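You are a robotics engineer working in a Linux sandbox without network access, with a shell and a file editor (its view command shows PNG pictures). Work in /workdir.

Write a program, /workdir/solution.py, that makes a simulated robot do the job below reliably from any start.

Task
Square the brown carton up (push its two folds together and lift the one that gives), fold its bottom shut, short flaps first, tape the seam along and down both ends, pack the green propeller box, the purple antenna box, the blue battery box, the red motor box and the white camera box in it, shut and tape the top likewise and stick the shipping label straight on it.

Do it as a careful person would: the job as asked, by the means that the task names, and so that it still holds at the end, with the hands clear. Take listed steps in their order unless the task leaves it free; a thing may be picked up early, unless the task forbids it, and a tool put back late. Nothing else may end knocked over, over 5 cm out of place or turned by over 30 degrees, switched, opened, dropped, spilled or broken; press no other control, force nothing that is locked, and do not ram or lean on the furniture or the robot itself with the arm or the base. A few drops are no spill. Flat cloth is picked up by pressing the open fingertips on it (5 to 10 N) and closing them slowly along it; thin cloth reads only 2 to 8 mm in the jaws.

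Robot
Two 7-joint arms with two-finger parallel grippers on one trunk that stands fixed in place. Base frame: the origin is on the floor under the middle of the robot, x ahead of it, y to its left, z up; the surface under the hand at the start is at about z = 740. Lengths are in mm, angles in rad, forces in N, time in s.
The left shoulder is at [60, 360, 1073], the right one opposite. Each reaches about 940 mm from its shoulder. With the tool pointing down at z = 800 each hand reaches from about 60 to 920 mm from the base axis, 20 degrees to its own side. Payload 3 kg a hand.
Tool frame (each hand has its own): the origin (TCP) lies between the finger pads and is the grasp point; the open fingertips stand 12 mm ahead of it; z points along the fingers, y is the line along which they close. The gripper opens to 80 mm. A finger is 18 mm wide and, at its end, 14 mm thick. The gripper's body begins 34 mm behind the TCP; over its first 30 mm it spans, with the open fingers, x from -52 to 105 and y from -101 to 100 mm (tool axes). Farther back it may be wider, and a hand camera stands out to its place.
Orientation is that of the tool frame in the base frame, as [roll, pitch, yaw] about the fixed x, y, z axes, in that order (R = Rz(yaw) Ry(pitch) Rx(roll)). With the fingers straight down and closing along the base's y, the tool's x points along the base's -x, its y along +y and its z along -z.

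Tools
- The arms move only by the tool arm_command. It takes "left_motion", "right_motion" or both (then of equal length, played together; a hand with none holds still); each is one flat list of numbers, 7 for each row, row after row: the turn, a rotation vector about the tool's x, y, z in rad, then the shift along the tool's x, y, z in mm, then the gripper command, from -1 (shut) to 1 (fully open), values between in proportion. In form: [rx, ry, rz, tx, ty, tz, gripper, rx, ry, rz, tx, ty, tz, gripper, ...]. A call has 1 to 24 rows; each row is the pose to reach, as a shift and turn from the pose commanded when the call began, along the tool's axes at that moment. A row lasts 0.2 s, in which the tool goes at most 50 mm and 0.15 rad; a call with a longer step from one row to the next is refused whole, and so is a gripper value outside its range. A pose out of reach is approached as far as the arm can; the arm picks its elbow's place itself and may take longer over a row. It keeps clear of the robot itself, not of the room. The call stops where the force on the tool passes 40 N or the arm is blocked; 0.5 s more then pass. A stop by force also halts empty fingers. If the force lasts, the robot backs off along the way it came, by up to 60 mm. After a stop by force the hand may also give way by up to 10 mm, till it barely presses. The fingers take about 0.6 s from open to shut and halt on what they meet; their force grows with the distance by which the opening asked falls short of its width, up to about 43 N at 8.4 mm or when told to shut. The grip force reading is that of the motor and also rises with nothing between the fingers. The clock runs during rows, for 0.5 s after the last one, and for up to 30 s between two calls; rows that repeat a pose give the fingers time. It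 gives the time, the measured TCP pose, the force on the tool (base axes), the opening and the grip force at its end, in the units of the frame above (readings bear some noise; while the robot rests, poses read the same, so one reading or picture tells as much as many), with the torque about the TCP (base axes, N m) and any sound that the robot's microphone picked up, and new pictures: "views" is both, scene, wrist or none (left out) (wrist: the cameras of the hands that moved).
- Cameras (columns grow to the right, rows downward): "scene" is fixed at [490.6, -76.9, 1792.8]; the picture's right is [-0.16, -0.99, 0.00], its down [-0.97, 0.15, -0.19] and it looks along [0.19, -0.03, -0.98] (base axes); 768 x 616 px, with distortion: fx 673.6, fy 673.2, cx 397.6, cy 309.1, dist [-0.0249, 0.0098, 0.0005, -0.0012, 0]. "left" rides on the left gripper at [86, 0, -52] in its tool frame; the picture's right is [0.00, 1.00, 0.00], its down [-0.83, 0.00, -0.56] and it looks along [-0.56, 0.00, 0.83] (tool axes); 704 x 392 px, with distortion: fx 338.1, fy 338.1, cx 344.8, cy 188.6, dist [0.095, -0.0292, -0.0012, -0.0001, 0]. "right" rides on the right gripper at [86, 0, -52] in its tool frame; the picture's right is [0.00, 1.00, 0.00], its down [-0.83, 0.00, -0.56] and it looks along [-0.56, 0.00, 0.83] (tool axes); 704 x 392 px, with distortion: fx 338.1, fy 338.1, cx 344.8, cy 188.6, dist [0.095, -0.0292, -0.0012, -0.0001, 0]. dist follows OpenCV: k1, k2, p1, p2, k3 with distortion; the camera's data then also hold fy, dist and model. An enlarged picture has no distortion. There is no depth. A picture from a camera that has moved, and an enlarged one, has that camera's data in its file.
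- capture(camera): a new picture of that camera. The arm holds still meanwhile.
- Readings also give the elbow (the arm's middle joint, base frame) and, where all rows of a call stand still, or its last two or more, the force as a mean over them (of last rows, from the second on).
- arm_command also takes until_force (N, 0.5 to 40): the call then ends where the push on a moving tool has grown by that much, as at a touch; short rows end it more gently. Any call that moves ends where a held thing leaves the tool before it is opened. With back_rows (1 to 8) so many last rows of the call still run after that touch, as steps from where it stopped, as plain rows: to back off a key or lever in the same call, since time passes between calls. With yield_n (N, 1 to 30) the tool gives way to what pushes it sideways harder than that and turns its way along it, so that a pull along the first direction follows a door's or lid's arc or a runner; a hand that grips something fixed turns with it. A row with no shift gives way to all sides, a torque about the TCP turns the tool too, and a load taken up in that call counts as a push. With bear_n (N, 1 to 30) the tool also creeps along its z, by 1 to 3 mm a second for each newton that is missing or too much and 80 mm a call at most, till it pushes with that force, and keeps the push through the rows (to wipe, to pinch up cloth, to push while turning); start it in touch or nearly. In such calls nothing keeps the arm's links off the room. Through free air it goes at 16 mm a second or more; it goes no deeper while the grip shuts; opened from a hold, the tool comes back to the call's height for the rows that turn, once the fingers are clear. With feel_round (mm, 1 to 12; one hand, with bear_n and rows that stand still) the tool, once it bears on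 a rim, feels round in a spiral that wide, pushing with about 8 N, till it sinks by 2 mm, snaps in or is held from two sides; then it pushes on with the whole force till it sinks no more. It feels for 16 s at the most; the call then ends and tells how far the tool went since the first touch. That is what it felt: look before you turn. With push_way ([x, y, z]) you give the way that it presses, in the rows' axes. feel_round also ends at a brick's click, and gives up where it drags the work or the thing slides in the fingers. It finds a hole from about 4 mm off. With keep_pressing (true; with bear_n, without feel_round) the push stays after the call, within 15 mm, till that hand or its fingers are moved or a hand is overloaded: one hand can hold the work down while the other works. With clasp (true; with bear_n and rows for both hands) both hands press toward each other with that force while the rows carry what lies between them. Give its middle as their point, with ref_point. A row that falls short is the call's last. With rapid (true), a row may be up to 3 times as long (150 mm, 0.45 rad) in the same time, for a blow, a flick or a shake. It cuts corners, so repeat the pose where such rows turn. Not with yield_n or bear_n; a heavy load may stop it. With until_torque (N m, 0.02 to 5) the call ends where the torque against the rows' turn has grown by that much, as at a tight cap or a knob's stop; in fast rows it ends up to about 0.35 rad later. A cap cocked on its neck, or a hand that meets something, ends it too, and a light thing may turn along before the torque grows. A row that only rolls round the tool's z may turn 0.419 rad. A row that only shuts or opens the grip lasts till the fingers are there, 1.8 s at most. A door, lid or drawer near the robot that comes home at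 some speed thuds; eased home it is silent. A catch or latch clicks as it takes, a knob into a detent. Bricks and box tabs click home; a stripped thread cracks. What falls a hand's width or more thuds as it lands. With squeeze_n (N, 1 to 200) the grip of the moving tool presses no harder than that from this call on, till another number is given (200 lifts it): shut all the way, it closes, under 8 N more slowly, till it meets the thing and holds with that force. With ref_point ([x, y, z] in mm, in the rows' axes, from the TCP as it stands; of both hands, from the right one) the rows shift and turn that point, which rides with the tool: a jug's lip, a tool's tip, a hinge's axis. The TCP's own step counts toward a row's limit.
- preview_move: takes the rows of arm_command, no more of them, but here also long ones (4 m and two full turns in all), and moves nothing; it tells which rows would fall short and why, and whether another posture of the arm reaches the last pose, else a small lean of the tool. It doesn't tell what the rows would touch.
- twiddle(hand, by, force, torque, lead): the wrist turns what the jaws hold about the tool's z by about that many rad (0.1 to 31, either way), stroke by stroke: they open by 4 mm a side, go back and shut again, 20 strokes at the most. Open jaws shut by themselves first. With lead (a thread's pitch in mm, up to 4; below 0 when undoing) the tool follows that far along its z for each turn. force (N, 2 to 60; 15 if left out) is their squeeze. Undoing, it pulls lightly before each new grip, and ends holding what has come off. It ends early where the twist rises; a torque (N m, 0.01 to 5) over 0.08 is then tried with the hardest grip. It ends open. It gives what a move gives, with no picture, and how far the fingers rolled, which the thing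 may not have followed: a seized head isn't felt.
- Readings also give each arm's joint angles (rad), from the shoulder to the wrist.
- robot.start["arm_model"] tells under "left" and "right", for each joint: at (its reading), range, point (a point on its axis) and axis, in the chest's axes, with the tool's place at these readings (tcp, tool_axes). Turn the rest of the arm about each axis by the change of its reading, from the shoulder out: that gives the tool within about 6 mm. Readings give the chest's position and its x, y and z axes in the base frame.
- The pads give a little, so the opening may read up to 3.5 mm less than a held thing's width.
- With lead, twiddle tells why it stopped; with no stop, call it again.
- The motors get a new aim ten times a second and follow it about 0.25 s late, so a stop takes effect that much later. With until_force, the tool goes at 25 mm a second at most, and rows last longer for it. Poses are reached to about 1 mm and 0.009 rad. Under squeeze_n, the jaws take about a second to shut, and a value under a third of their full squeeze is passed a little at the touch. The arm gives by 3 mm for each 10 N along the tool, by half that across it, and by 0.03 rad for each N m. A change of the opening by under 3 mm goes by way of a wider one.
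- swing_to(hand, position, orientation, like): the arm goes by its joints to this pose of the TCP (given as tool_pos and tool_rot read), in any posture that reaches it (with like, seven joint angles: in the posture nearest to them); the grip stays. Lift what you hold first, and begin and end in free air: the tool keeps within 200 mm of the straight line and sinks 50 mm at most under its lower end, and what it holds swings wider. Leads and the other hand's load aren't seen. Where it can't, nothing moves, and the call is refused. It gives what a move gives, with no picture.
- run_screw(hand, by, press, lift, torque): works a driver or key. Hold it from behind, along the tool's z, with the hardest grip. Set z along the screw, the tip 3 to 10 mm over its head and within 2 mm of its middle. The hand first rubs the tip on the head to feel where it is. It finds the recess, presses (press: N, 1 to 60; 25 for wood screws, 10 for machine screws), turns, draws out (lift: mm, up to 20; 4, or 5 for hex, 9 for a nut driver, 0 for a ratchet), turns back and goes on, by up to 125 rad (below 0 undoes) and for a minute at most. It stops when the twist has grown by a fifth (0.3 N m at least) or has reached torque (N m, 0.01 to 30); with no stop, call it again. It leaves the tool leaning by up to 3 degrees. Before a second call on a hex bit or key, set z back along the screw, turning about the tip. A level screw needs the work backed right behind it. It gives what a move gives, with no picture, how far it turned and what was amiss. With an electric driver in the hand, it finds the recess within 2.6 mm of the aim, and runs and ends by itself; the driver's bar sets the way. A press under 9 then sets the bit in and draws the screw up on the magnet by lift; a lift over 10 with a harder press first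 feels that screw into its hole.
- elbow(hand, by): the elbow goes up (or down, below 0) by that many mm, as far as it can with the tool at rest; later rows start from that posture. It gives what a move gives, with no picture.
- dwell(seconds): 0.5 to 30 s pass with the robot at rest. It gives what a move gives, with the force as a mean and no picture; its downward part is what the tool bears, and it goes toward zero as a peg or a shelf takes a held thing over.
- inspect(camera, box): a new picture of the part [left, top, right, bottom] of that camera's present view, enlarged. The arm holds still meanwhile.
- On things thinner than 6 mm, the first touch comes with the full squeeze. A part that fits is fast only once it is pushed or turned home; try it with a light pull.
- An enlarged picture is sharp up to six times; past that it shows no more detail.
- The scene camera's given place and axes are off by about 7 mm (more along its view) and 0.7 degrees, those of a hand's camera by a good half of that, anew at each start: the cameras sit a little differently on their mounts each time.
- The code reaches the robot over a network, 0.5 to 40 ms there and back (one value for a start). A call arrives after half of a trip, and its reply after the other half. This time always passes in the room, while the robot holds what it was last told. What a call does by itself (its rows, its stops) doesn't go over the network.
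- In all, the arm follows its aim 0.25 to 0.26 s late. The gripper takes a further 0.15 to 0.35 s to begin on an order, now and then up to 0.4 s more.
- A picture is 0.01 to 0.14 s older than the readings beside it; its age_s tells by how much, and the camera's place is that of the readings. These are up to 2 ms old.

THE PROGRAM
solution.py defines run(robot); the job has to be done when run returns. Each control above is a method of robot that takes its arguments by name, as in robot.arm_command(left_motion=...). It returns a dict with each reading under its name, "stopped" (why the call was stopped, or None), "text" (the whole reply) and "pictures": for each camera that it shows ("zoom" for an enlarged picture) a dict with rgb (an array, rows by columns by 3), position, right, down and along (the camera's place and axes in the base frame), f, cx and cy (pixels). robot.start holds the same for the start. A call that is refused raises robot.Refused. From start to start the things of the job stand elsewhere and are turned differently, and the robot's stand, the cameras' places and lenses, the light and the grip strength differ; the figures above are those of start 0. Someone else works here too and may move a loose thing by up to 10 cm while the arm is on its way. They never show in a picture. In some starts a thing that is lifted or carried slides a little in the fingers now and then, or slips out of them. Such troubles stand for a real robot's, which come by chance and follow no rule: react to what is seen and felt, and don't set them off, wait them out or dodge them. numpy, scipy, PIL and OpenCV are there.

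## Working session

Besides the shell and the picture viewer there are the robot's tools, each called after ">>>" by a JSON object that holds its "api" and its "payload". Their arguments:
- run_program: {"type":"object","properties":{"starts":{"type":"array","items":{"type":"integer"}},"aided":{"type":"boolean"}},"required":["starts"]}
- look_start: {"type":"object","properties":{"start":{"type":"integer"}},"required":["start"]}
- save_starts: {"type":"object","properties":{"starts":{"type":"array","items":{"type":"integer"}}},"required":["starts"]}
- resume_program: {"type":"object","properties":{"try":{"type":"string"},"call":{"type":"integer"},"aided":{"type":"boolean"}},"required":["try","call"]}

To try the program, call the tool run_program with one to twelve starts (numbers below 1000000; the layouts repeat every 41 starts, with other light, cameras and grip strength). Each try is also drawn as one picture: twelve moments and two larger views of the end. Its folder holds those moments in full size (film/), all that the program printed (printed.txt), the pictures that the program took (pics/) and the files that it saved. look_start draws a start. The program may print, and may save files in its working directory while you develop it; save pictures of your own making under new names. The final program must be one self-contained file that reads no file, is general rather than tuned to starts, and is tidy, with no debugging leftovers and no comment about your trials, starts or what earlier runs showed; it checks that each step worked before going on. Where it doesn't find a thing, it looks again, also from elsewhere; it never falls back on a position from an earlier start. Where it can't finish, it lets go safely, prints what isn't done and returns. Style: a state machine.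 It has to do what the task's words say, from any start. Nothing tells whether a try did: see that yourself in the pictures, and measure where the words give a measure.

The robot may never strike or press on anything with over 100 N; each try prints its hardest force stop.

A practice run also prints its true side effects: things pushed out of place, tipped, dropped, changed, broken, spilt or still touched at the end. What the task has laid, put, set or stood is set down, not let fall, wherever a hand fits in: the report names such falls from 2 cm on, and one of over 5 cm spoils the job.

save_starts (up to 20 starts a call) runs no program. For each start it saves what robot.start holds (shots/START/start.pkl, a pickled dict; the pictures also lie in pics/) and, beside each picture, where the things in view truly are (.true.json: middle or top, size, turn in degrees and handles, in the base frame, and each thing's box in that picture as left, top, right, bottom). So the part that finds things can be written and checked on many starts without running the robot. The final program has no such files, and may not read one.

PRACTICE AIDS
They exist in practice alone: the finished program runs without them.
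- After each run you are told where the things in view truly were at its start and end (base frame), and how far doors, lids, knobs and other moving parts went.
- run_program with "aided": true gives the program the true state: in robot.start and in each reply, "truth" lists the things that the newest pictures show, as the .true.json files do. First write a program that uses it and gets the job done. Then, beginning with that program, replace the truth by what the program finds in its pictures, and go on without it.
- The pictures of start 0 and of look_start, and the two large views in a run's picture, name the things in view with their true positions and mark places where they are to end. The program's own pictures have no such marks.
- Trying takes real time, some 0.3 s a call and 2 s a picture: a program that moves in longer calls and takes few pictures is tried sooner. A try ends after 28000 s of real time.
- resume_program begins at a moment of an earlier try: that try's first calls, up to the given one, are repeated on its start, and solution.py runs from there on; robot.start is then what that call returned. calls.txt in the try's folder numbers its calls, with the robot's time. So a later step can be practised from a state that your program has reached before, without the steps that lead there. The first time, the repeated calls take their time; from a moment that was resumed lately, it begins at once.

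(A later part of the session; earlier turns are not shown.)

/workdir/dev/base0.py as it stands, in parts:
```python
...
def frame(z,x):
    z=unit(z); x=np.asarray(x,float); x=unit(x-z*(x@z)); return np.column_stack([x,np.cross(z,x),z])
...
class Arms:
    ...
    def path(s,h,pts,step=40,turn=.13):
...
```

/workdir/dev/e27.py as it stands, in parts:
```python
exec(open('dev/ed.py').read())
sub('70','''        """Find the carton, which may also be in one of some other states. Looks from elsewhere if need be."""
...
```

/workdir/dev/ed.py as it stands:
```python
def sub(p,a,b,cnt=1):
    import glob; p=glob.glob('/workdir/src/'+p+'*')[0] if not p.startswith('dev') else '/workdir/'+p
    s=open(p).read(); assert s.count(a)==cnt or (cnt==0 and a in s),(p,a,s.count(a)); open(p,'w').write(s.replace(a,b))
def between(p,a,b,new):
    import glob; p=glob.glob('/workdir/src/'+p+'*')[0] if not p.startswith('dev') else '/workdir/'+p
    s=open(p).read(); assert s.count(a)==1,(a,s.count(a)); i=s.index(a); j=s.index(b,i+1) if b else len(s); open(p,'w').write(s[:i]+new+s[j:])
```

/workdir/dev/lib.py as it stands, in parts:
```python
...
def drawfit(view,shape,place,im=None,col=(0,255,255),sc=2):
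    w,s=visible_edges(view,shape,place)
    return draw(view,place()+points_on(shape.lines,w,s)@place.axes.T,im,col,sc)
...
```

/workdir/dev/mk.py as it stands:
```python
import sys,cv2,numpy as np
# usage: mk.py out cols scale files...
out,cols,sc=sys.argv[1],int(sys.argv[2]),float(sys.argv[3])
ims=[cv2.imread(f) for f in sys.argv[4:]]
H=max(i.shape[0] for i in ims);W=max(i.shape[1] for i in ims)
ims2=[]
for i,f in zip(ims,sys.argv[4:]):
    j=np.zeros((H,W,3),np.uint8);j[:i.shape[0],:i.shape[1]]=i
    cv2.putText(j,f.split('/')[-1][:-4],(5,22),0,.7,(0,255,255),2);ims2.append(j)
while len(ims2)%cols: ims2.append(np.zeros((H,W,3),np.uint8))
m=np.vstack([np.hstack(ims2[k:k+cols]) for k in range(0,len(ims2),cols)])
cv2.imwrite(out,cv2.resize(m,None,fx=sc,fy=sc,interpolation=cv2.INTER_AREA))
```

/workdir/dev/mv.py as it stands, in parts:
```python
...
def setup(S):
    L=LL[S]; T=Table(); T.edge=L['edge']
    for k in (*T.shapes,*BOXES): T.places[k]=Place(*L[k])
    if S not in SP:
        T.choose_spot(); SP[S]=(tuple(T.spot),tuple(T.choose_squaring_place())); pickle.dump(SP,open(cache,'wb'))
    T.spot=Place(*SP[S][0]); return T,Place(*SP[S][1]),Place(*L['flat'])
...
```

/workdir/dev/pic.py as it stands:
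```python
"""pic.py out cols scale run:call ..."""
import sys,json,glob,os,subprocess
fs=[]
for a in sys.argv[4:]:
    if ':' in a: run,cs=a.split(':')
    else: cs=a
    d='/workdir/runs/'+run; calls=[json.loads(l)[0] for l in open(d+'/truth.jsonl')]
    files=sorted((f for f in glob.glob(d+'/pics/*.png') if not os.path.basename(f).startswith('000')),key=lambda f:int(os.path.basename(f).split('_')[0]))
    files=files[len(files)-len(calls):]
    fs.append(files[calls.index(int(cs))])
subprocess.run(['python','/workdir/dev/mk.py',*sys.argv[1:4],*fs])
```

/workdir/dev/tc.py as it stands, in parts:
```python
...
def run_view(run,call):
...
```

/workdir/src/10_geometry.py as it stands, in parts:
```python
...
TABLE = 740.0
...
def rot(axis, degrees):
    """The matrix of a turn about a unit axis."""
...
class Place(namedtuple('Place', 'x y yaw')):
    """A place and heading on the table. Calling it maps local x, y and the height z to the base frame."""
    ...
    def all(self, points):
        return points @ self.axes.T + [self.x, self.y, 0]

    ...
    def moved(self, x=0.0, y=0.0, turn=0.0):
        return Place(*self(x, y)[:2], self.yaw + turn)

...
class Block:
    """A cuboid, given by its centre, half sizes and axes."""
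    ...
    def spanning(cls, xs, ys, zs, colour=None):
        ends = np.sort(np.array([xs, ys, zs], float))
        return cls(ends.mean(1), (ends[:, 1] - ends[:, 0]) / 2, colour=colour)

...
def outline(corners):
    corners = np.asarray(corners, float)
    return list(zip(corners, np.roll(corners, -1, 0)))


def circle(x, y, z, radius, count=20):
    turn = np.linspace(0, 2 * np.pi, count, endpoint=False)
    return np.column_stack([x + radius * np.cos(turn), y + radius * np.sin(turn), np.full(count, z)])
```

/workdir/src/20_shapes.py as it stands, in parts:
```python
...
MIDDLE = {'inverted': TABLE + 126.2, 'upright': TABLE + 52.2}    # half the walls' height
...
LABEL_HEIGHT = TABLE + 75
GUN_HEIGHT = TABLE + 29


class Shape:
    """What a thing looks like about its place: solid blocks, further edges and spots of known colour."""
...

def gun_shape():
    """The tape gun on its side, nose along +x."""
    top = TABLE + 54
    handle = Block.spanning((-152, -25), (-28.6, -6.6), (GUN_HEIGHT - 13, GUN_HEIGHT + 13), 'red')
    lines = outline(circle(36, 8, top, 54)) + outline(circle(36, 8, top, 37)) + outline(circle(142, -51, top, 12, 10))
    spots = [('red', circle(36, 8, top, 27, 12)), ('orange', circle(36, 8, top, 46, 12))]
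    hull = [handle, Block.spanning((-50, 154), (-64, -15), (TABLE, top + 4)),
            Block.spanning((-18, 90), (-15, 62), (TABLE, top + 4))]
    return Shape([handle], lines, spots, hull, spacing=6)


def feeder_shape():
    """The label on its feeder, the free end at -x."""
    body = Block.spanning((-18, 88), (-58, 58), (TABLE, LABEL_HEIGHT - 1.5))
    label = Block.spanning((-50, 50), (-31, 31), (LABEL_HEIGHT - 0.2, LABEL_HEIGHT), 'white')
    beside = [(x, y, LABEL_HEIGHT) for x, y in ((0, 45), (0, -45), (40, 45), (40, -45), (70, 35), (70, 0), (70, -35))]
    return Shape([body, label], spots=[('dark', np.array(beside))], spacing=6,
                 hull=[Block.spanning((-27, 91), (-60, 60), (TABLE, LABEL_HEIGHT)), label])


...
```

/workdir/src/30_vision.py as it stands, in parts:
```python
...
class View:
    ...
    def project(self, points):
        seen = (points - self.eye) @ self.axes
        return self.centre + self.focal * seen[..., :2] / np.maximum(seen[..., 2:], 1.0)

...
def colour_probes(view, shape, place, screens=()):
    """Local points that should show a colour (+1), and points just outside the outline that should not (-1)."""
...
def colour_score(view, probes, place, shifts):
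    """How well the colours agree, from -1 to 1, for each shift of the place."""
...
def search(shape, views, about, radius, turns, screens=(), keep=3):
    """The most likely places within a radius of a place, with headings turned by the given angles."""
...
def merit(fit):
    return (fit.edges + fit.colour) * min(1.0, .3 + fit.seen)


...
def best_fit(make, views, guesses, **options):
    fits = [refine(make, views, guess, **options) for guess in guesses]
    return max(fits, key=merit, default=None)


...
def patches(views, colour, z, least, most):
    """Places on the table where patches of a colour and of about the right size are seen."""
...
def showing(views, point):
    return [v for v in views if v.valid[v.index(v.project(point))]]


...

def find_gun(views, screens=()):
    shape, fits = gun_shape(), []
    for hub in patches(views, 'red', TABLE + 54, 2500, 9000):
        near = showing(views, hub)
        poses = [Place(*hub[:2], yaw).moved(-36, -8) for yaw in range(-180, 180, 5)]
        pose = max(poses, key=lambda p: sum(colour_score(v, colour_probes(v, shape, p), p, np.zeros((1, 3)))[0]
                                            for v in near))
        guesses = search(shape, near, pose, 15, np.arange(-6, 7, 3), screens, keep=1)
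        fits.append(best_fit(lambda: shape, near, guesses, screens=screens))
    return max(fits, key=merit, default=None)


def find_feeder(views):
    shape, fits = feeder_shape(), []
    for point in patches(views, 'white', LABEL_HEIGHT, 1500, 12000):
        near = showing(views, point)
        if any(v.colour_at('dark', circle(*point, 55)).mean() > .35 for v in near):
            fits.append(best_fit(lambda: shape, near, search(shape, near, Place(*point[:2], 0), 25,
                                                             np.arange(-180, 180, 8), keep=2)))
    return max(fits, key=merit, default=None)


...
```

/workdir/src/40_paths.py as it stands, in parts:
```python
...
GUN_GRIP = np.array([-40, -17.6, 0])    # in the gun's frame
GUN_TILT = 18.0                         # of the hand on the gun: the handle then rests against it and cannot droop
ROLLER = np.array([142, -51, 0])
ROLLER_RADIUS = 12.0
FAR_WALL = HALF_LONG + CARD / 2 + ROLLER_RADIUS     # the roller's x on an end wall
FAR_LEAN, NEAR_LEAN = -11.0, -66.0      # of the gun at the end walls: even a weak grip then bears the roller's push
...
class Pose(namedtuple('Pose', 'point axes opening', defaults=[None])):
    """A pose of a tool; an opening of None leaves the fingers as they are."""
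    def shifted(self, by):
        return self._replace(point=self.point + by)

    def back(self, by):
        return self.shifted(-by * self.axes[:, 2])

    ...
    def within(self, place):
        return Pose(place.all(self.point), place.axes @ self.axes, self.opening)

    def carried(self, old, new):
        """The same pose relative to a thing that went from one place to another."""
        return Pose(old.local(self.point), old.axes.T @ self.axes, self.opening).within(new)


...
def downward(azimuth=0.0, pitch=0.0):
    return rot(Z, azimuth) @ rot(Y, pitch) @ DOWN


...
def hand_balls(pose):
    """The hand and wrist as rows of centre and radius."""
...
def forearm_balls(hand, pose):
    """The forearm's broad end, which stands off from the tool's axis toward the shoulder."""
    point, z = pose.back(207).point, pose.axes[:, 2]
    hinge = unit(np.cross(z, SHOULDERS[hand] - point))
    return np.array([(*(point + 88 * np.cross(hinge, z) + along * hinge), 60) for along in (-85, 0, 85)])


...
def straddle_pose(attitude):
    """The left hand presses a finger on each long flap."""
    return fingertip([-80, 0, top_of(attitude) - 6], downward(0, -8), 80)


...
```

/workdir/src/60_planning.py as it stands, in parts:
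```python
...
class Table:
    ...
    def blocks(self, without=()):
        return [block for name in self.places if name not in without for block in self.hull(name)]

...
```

```bash
cd /workdir && for r in 071_start33 071_start35 069_start2 054_start17; do echo $r; grep "capture take_gun" runs/$r/log.txt | cut -d' ' -f1 | tr '\n' ' '; echo; grep "REC gun" runs/$r/log.txt | tail -1; grep STATE runs/$r/log.txt | tail -5 | tr '\n' ';'; echo; done
```

```text
071_start33
175 250 320 323 325 327 329 
   REC gun False [769.4, -544.9, 2.7] err [999.0] cpu 0.3 true ([769.0, -546.0, 769.0], 2.0, 0)
STATE tape call 255 t 478;STATE fold_longs call 298 t 558;STATE take_gun call 317 t 595;STATE fold_longs call 335 t 620;STATE fold_longs call 343 t 626;
071_start35
162 195 198 200 202 204 
   REC gun False [580.0, -421.5, -0.4] err [999.0] cpu 0.2 true ([571.0, -529.0, 786.0], -9.0, 90)
STATE take_gun call 159 t 297;STATE fold_longs call 173 t 322;STATE take_gun call 192 t 358;STATE fold_longs call 210 t 383;STATE fold_longs call 218 t 390;
069_start2
127 192 195 197 199 201 
   REC gun False [676.7, -546.7, 6.1] err [999.0] cpu 0.2 true ([677.0, -548.0, 769.0], 6.0, 0)
STATE tape call 132 t 257;STATE fold_longs call 171 t 333;STATE take_gun call 189 t 366;STATE fold_longs call 207 t 391;STATE fold_longs call 215 t 397;
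054_start17
122 155 158 160 162 164 
   REC gun False [802.5, -512.9, 8.5] err [999.0] cpu 0.2 true ([726.0, -414.0, 789.0], 145.0, 90)
STATE take_gun call 119 t 214;STATE tape call 127 t 230;STATE fold_longs call 134 t 243;STATE take_gun call 152 t 277;STATE fold_longs call 170 t 303;
```

```bash
cd /workdir && python dev/pic.py /tmp/a.png 3 0.7 071_start33:323 325 329 071_start35:198 200 202 069_start2:195 197 201 054_start17:158 160 164
```

```text
(no output)
```

View /tmp/a.png

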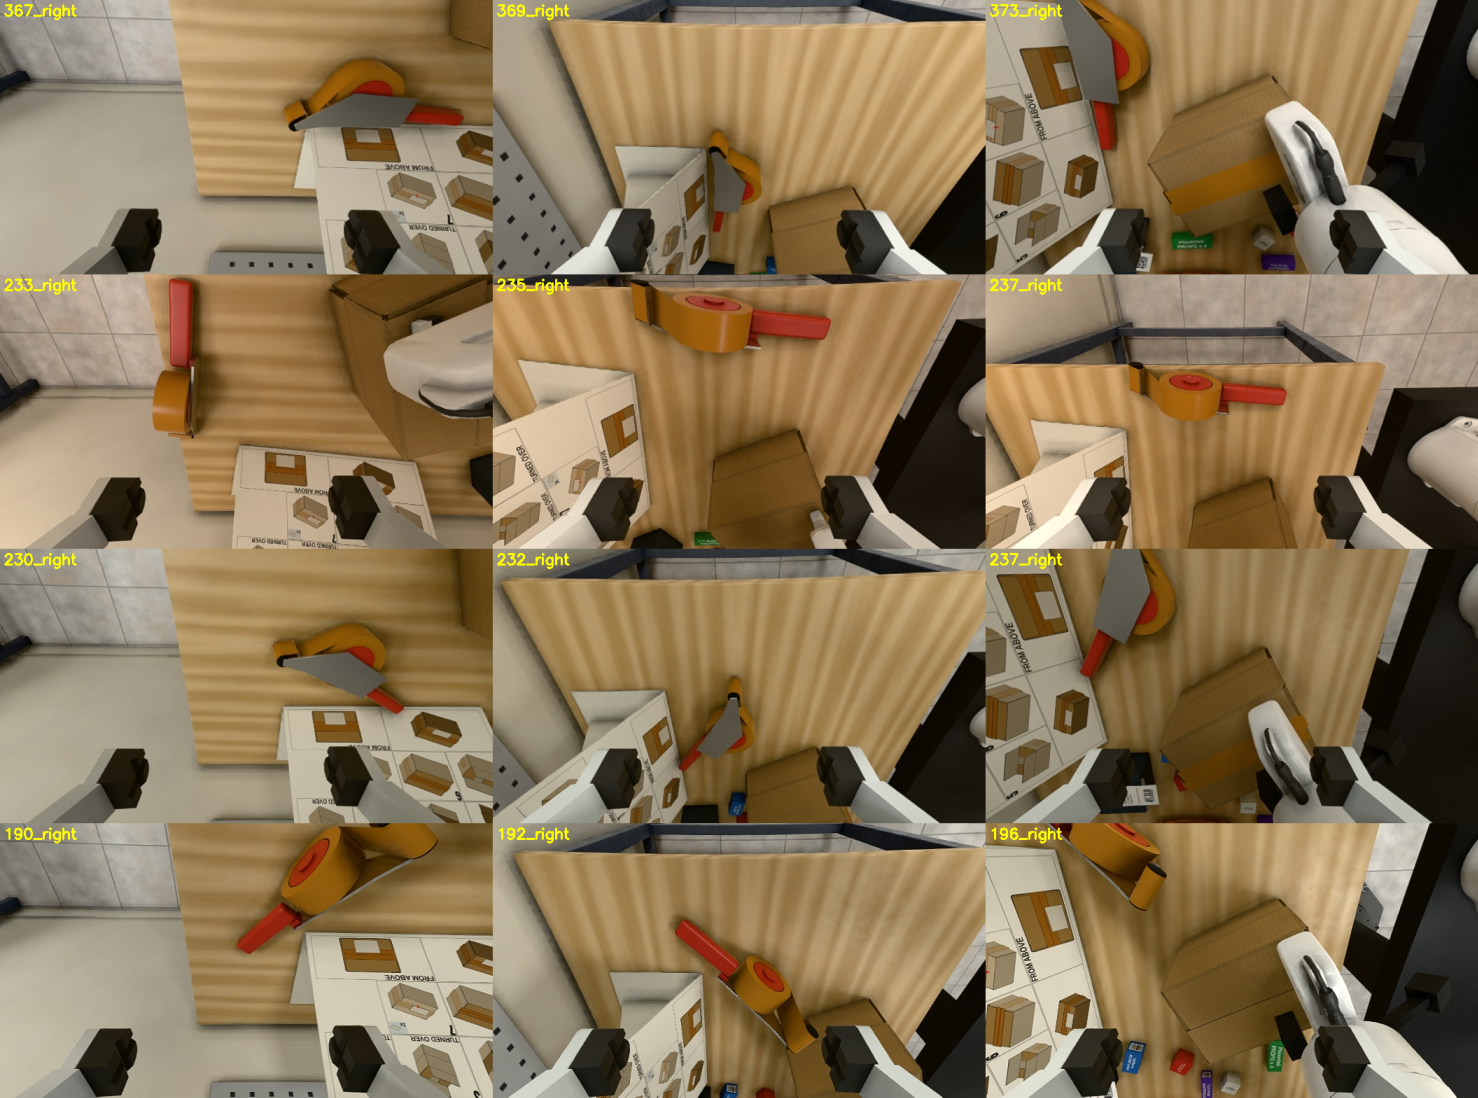

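```bash
cd /workdir && export OMP_NUM_THREADS=1; sed -n 1,25p dev/mv.py; cat > /tmp/t.py <<'EOF'
import sys; sys.path.insert(0,'/workdir/dev')
from mv import *
def gapb(a,b): return np.min(np.linalg.norm(a[:,None,:3]-b[None,:,:3],axis=-1)-a[:,None,3]-b[None,:,3])
def arm(h,p): return np.vstack([hand_balls(p),forearm_balls(h,p)])
grasp = Pose(GUN_GRIP + GUN_HEIGHT * Z, downward(0, -GUN_TILT - 1), 60)
def f(spot,gun):
    g=grasp.within(gun); out=[]
    for att in MIDDLE:
        L=arm('left',straddle_pose(att).within(spot))
        out+=[gapb(L,arm('right',p)) for p in (g,g.back(35),g.shifted(130*Z),g.shifted([0,-70,110]))]
    return np.round(out).astype(int)
print('35 real',f(Place(503,-170,26),Place(580,-421,0)))
for S in range(41):
    T,sq,flat=setup(S); r=f(T.spot,T.places['gun'])
    if r.min()<45: print(S,np.round(T.spot),np.round(T.places['gun']),r)
EOF
python /tmp/t.py
```

```text
"""list the planned moves of boxes for layouts"""
import sys; sys.path.insert(0,'/workdir/dev')
from lib import *
import time, os
LL=pickle.load(open('/workdir/dev/lay.pkl','rb'))
cache='/workdir/dev/spots.pkl'
SP=pickle.load(open(cache,'rb')) if os.path.exists(cache) else {}
def setup(S):
    L=LL[S]; T=Table(); T.edge=L['edge']
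    for k in (*T.shapes,*BOXES): T.places[k]=Place(*L[k])
    if S not in SP:
        T.choose_spot(); SP[S]=(tuple(T.spot),tuple(T.choose_squaring_place())); pickle.dump(SP,open(cache,'wb'))
    T.spot=Place(*SP[S][0]); return T,Place(*SP[S][1]),Place(*L['flat'])
def fmt(m,T): return '%s:%s%s%s->%s'%(m.name,m.hand[0],'' if m.lifted else ' DRAG',np.round(T.places[m.name]).astype(int).tolist(),np.round(m.place).astype(int).tolist())
if __name__=='__main__':
  for S in [int(a) for a in sys.argv[1:]] or range(41):
    T,sq,flat=setup(S); out=[]; t0=time.time()
    try:
        for i in range(20):
            route=T.choose_route(flat,sq)
            needed=np.vstack([balls_within(np.vstack(T.work_balls()),T.spot),T.sweep(route),balls_within(T.squaring_balls(),sq)])
            room=lambda n,p: clearance(needed,placed(T.shape(n).hull,p))
            names=[n for n in BOXES if room(n,T.places[n])<8 or not T.packing_grasp(n,T.places[n],T.spot)]
            if not names: break
            m=T.rearrangement(names,lambda n,p: room(n,p)>25 and T.packing_grasp(n,p,T.spot),placed(flat_shape().hull,flat))
35 real [ -4   0 -19  42 -11  -8 -35  25]
3 [ 526 -200   23] [ 581. -496.   -2.] [19 25 13 78 18 20  2 66]
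4 [ 550 -155   26] [ 608. -436.   11.] [30 38 19 82 31 26 10 72]
13 [ 550 -140   26] [ 751. -459.   -8.] [ 54  44  65 116  52  50  60 119]
24 [ 538 -185   26] [ 654. -495.    7.] [ 34  36  44 111  36  47  37 101]
25 [550 -80  30] [ 620. -342.    1.] [ 33  25   4  60  31  17 -13  43]
35 [ 514 -155   26] [ 580. -412.   -7.] [ 13  10 -17  41   2  -4 -37  22]
37 [ 550 -185   26] [ 616. -488.    4.] [30 37 24 90 30 31 15 79]
38 [ 526 -170   26] [ 643. -474.    0.] [21 20 31 93 21 30 21 84]
40 [ 562 -110   26] [ 692. -382.  -16.] [ -6 -15  -1  45 -15  -9 -22  39]
```

```bash
cd /workdir && export OMP_NUM_THREADS=1; cp -r src /tmp/src_071; python - <<'EOF'
exec(open('dev/ed.py').read())
sub('20','''GUN_HEIGHT = TABLE + 29
''','''# The tape gun in its own frame: the nose along +x, the side plate at -z.
HANDLE = Block.spanning((-152, -25), (-28.6, -6.6), (-13, 13), 'red')
GUN_HULL = [HANDLE, Block.spanning((-50, 154), (-64, -15), (-29, 29)), Block.spanning((-18, 90), (-15, 62), (-29, 29))]
ROLL, ROLLER = np.array([36, 8, 0]), np.array([142, -51, 0])
ROLLER_RADIUS = 12.0
READY = 'plate down'
# The ways in which the gun can lie: the origin and axes of its frame.
GUN_LIES = {READY: ((TABLE + 29) * Z, np.eye(3)), 'plate up': ((TABLE + 27) * Z, rot(X, 180)),
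            'roll down': ((TABLE + 49) * Z, rot(Y, -21) @ rot(X, -90)),
            'roll up': ((TABLE + 46) * Z, rot(Y, -6.7) @ rot(X, 90))}
''')
between('20','def gun_shape():','def feeder_shape','''def gun_shape(lie):
    """The tape gun as it shows from above."""
    origin, axes = GUN_LIES[lie]

    def upper(parts):
        """Those of some points or lines, taken on both faces of the roll, that lie above its middle."""
        parts = origin + np.concatenate([np.add(parts, face * Z) for face in (-25, 25)]) @ axes.T
        return parts[parts[..., 2].reshape(len(parts), -1).min(1) > (origin + axes @ ROLL)[2]]

    lines = outline(circle(*ROLL, 54)) + outline(circle(*ROLL, 37)) + outline(circle(*ROLLER, ROLLER_RADIUS, 10))
    spots = [('orange', upper(circle(*ROLL, 46, 12)))] + [('red', upper(circle(*ROLL, 27, 12)))] * (lie == READY)
    return Shape([HANDLE.carried(origin, axes)], upper(lines), spots, [b.carried(origin, axes) for b in GUN_HULL], 6)


''')
sub('40','''ROLLER = np.array([142, -51, 0])
ROLLER_RADIUS = 12.0
''','')
between('30','def find_gun(','def find_feeder','''def find_gun(views, lie, screens=()):
    """Find the gun from a red patch: the roll's hub if that faces up, else the handle."""
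    shape, fits = gun_shape(lie), []
    mark = shape.spots[-1][1].mean(0) if lie == READY else shape.blocks[0].centre
    for point in patches(views, 'red', mark[2], 1800, 9000):
        near = showing(views, point)
        poses = [Place(*point[:2], yaw).moved(*-mark[:2]) for yaw in range(-180, 180, 5)]
        pose = max(poses, key=lambda p: sum(colour_score(v, colour_probes(v, shape, p), p, np.zeros((1, 3)))[0]
                                            for v in near))
        guesses = search(shape, near, pose, 25, np.arange(-12, 13, 3), screens, keep=1)
        fits.append(best_fit(lambda: shape, near, guesses, screens=screens))
    return max(fits, key=merit, default=None)


''')
sub('60',"gun_shape(),","gun_shape(READY),")
EOF
cat > dev/gn.py <<'EOF'
__name__='x'
exec(open('/workdir/dev/tc.py').read())
cases=[('071_start33',(323,325)),('071_start33',(329,)),('071_start33',(323,)),('071_start35',(198,200)),('071_start35',(202,)),('069_start2',(195,197)),('069_start2',(195,201)),('054_start17',(158,160)),('054_start17',(160,)),('071_start33',(175,)),('071_start35',(162,))]
ims=[]
for run,calls in cases:
    vs=[run_view(run,c)[0] for c in calls]; t=time.time(); fits={l:find_gun(vs,l) for l in GUN_LIES}
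    print(run,calls,'%.1fs'%(time.time()-t),' | '.join('%s %s e%.2f c%.2f s%.2f'%(l,np.round(f.place).astype(int).tolist(),f.edges,f.colour,f.seen) for l,f in fits.items() if f))
    l=max((l for l in fits if fits[l]),key=lambda l:merit(fits[l]))
    if len(calls)>1: ims+=[drawfit(v,gun_shape(l),fits[l].place,sc=1) for v in vs]
cv2.imwrite('/tmp/a.png',np.vstack([np.hstack(ims[i:i+2]) for i in (0,2,4,8)]))
EOF
python dev/gn.py
```

```text
071_start33 (323, 325) 1.2s plate down [783, -272, 29] e0.08 c0.13 s1.00 | plate up [753, -312, -97] e0.28 c0.44 s1.00 | roll down [776, -307, -95] e0.24 c0.45 s1.00 | roll up [780, -292, -94] e0.28 c0.29 s1.00
071_start33 (329,) 0.8s plate down [403, 177, -61] e0.25 c0.28 s0.57 | plate up [751, -311, -96] e0.29 c0.42 s0.95 | roll down [493, 123, -33] e0.28 c0.49 s0.83 | roll up [477, 180, -9] e0.41 c0.43 s0.53
071_start33 (323,) 0.6s plate down [781, -257, 39] e0.11 c0.17 s1.00 | plate up [802, -152, 88] e0.34 c0.30 s0.67 | roll down [749, -293, -109] e0.26 c0.27 s1.00 | roll up [745, -299, -112] e0.22 c0.18 s1.00
071_start35 (198, 200) 1.9s plate down [506, -576, 68] e0.10 c0.18 s1.00 | plate up [569, -550, -9] e0.29 c0.56 s1.00 | roll down [576, -532, -9] e0.40 c0.65 s1.00 | roll up [570, -529, -8] e0.56 c0.67 s1.00
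071_start35 (202,) 1.3s plate down [544, -551, 167] e0.19 c0.38 s1.00 | plate up [587, -529, 5] e0.27 c0.71 s1.00 | roll down [571, -529, -7] e0.39 c0.83 s1.00 | roll up [572, -531, -8] e0.56 c0.88 s1.00
069_start2 (195, 197) 1.4s plate down [720, -263, 21] e0.12 c0.08 s0.99 | plate up [712, -326, -126] e0.29 c0.52 s1.00 | roll down [734, -340, -121] e0.20 c0.39 s1.00 | roll up [737, -331, -121] e0.25 c0.31 s1.00
069_start2 (195, 201) 1.1s plate down [731, -273, 30] e0.09 c0.22 s1.00 | plate up [711, -324, -123] e0.29 c0.49 s1.00 | roll down [720, -315, -130] e0.29 c0.30 s1.00 | roll up [741, -306, -126] e0.26 c0.33 s1.00
054_start17 (158, 160) 1.4s plate down [751, -417, -32] e0.16 c0.25 s1.00 | plate up [735, -396, 144] e0.24 c0.73 s1.00 | roll down [723, -413, 145] e0.53 c0.95 s0.99 | roll up [723, -412, 145] e0.39 c0.78 s1.00
054_start17 (160,) 0.6s plate down [746, -442, -46] e0.19 c0.20 s1.00 | plate up [744, -388, 136] e0.27 c0.76 s1.00 | roll down [722, -413, 145] e0.58 c0.98 s0.99 | roll up [723, -415, 146] e0.41 c0.81 s1.00
071_start33 (175,) 0.9s plate down [763, -546, 3] e0.73 c0.79 s0.81 | plate up [755, -562, -129] e0.11 c0.39 s0.90 | roll down [733, -543, -187] e0.17 c0.59 s0.77 | roll up [779, -552, -186] e0.16 c0.41 s1.00
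071_start35 (162,) 0.9s plate down [580, -422, 0] e0.71 c0.80 s0.81 | plate up [566, -409, -189] e0.17 c0.28 s0.80 | roll down [540, -429, 175] e0.21 c0.43 s0.73 | roll up [602, -432, -186] e0.17 c0.46 s1.00
```

View /tmp/a.png

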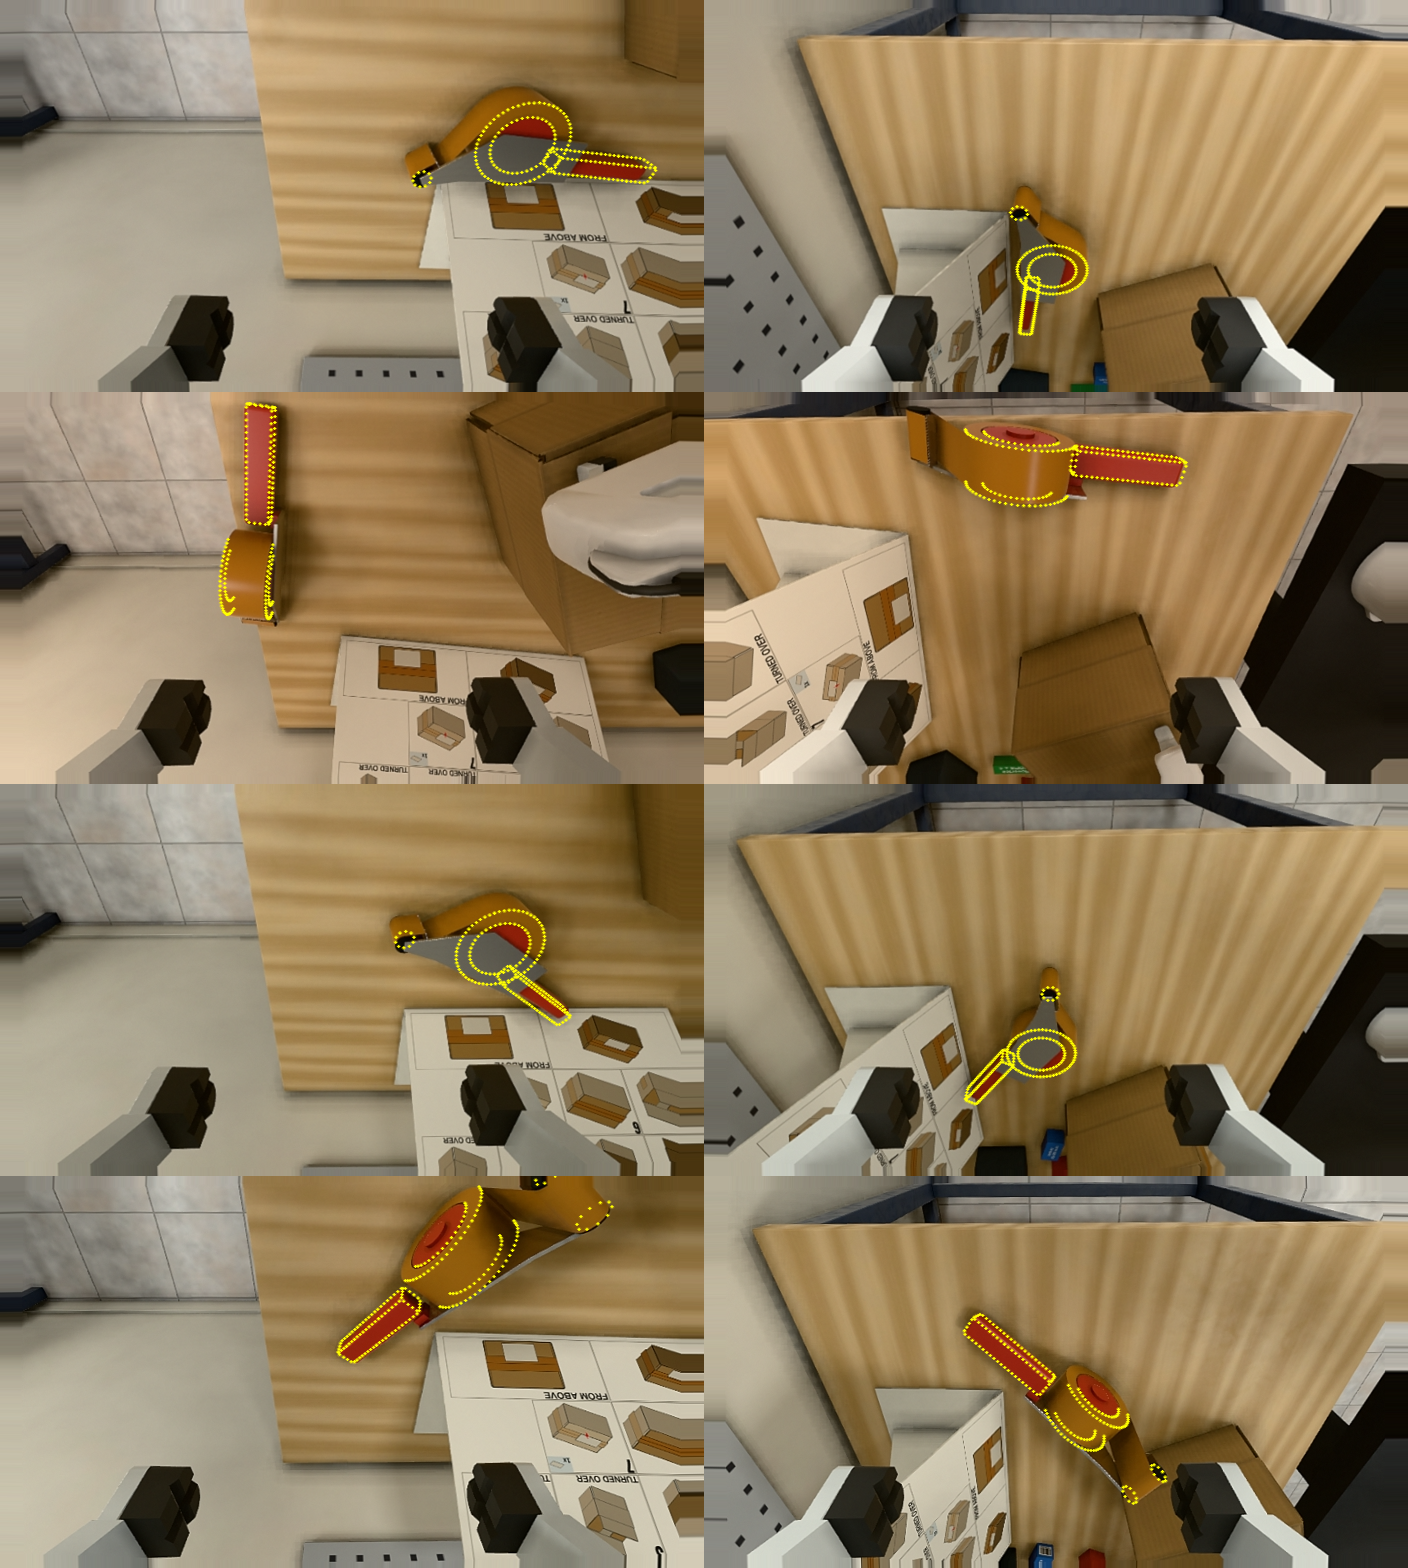

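```bash
cd /workdir && export OMP_NUM_THREADS=1; cat > /tmp/t.py <<'EOF'
__name__='x'
exec(open('/workdir/dev/tc.py').read())
ims=[]
for run,c,pl in (('069_start2',201,Place(711,-324,-124)),('069_start2',195,Place(712,-326,-126)),('071_start33',329,Place(751,-311,-96)),('071_start33',323,Place(753,-312,-97))):
    v=run_view(run,c)[0]; sc=2
    xs,ys=np.meshgrid(np.arange(-170,170,1/sc),np.arange(80,-80,-1/sc))
    P=pl.all(np.stack([xs,-ys,np.full_like(xs,TABLE+56)],-1)); px=v.project(P).astype(np.float32)
    im=cv2.remap(v.rgb[...,::-1].copy(),px[...,0],px[...,1],cv2.INTER_CUBIC)
    for x in range(-150,170,50): cv2.line(im,((x+170)*sc,0),((x+170)*sc,999),(255,255,0),1); cv2.putText(im,str(x),((x+170)*sc+2,12),0,.4,(0,0,0))
    for y in range(-75,80,25): cv2.line(im,(0,(80-y)*sc),(999,(80-y)*sc),(255,255,0),1); cv2.putText(im,str(y),(0,(80-y)*sc-2),0,.4,(0,0,0))
    ims.append(im)
cv2.imwrite('/tmp/a.png',np.vstack([np.hstack(ims[:2]),np.hstack(ims[2:])]))
EOF
python /tmp/t.py
```

```text
(no output)
```

View /tmp/a.png

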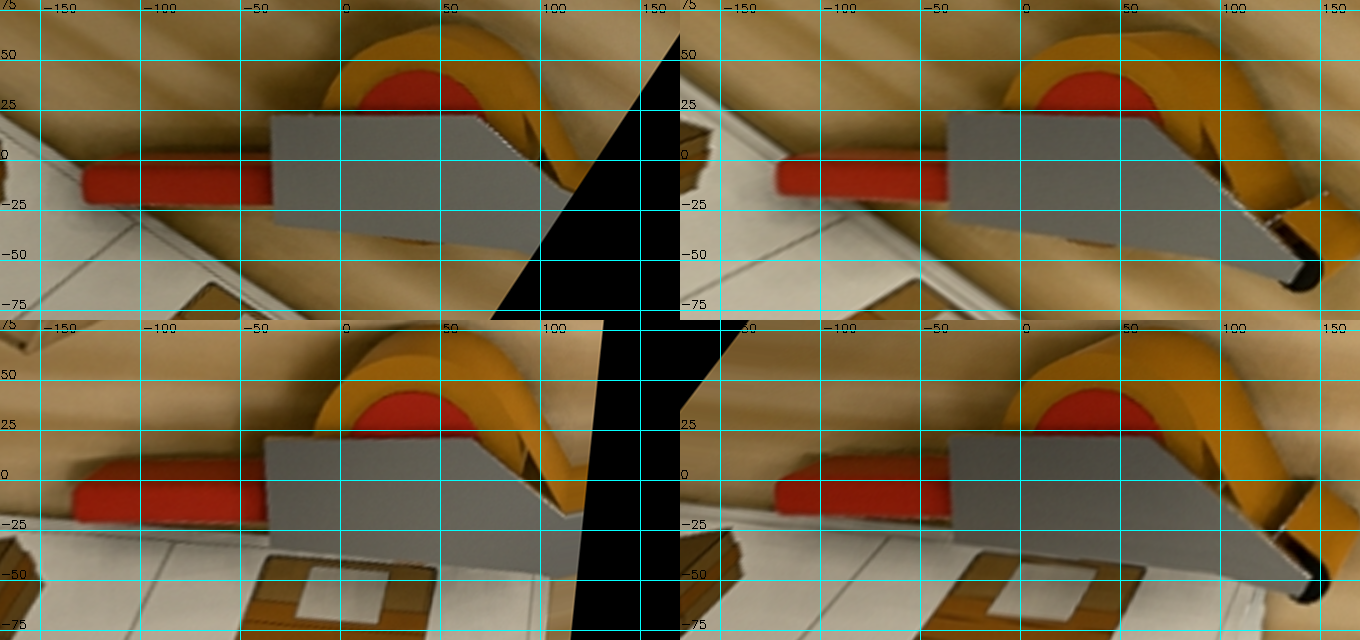

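```bash
cd /workdir && export OMP_NUM_THREADS=1; python - <<'EOF'
exec(open('dev/ed.py').read())
between('20','def gun_shape(lie):','def feeder_shape','''def gun_shape(lie):
    """The tape gun as it shows from above."""
    origin, axes = GUN_LIES[lie]

    def upper(parts):
        """Those of some points or lines that lie above the roll's middle."""
        parts = origin + np.array(parts) @ axes.T
        return parts[parts[..., 2].reshape(len(parts), -1).min(1) > (origin + axes @ ROLL)[2]]

    plate = [(x, y, -28) for x, y in ((-36, 22), (66, 22), (144, -48), (138, -58), (100, -48), (-35, -31))]
    lines = outline(plate) + outline(circle(*ROLLER[:2], 25, ROLLER_RADIUS, 10))
    for radius in (37, 54):
        lines += outline(circle(*ROLL[:2], 25, radius)) + outline(circle(*ROLL[:2], -25, radius))[1:9]
    spots = [('orange', upper([*circle(*ROLL[:2], 25, 46, 12), *circle(*ROLL[:2], -25, 46, 12)[1:6]]))]
    spots += [('red', upper(circle(*ROLL[:2], 25, 27, 12)))] * (lie == READY)
    return Shape([HANDLE.carried(origin, axes)], upper(lines), spots, [b.carried(origin, axes) for b in GUN_HULL], 6)


''')
EOF
python dev/gn.py
```

```text
071_start33 (323, 325) 1.4s plate down [783, -272, 29] e0.08 c0.13 s1.00 | plate up [753, -312, -97] e0.49 c0.71 s1.00 | roll down [781, -299, -98] e0.25 c0.45 s1.00 | roll up [772, -265, -99] e0.22 c0.23 s1.00
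071_start33 (329,) 1.0s plate down [403, 177, -61] e0.25 c0.28 s0.57 | plate up [752, -310, -96] e0.47 c0.69 s0.93 | roll down [776, -290, -94] e0.19 c0.56 s1.00 | roll up [777, -292, -97] e0.27 c0.41 s1.00
071_start33 (323,) 0.6s plate down [781, -257, 39] e0.11 c0.17 s1.00 | plate up [753, -312, -97] e0.48 c0.67 s1.00 | roll down [781, -299, -104] e0.25 c0.37 s1.00 | roll up [766, -286, -103] e0.19 c0.30 s1.00
071_start35 (198, 200) 1.4s plate down [506, -576, 68] e0.10 c0.18 s1.00 | plate up [574, -526, 4] e0.18 c0.43 s1.00 | roll down [575, -530, -9] e0.41 c0.65 s1.00 | roll up [571, -529, -8] e0.56 c0.67 s1.00
071_start35 (202,) 0.9s plate down [544, -551, 167] e0.19 c0.38 s1.00 | plate up [581, -507, 16] e0.17 c0.58 s1.00 | roll down [572, -530, -7] e0.38 c0.92 s1.00 | roll up [572, -531, -8] e0.53 c0.87 s1.00
069_start2 (195, 197) 1.2s plate down [720, -263, 21] e0.12 c0.08 s0.99 | plate up [713, -325, -126] e0.49 c0.79 s1.00 | roll down [731, -357, -117] e0.30 c0.46 s1.00 | roll up [748, -314, -120] e0.26 c0.32 s1.00
069_start2 (195, 201) 1.2s plate down [731, -273, 30] e0.09 c0.22 s1.00 | plate up [711, -324, -124] e0.48 c0.77 s1.00 | roll down [721, -316, -130] e0.30 c0.29 s1.00 | roll up [741, -306, -126] e0.25 c0.35 s1.00
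054_start17 (158, 160) 1.2s plate down [751, -417, -32] e0.16 c0.25 s1.00 | plate up [714, -408, 150] e0.18 c0.63 s1.00 | roll down [722, -412, 145] e0.62 c0.97 s0.98 | roll up [722, -413, 147] e0.35 c0.80 s1.00
054_start17 (160,) 0.8s plate down [746, -442, -46] e0.19 c0.20 s1.00 | plate up [720, -415, 152] e0.21 c0.73 s1.00 | roll down [722, -413, 145] e0.68 c0.98 s0.99 | roll up [723, -415, 146] e0.39 c0.81 s1.00
071_start33 (175,) 0.9s plate down [763, -546, 3] e0.73 c0.79 s0.81 | plate up [771, -569, -152] e0.08 c0.51 s0.91 | roll down [754, -546, -188] e0.18 c0.59 s0.89 | roll up [766, -557, -180] e0.17 c0.36 s1.00
071_start35 (162,) 0.9s plate down [580, -422, 0] e0.71 c0.80 s0.81 | plate up [741, -345, 54] e0.18 c0.48 s0.82 | roll down [554, -418, 170] e0.13 c0.62 s0.82 | roll up [590, -432, -184] e0.17 c0.52 s1.00
```

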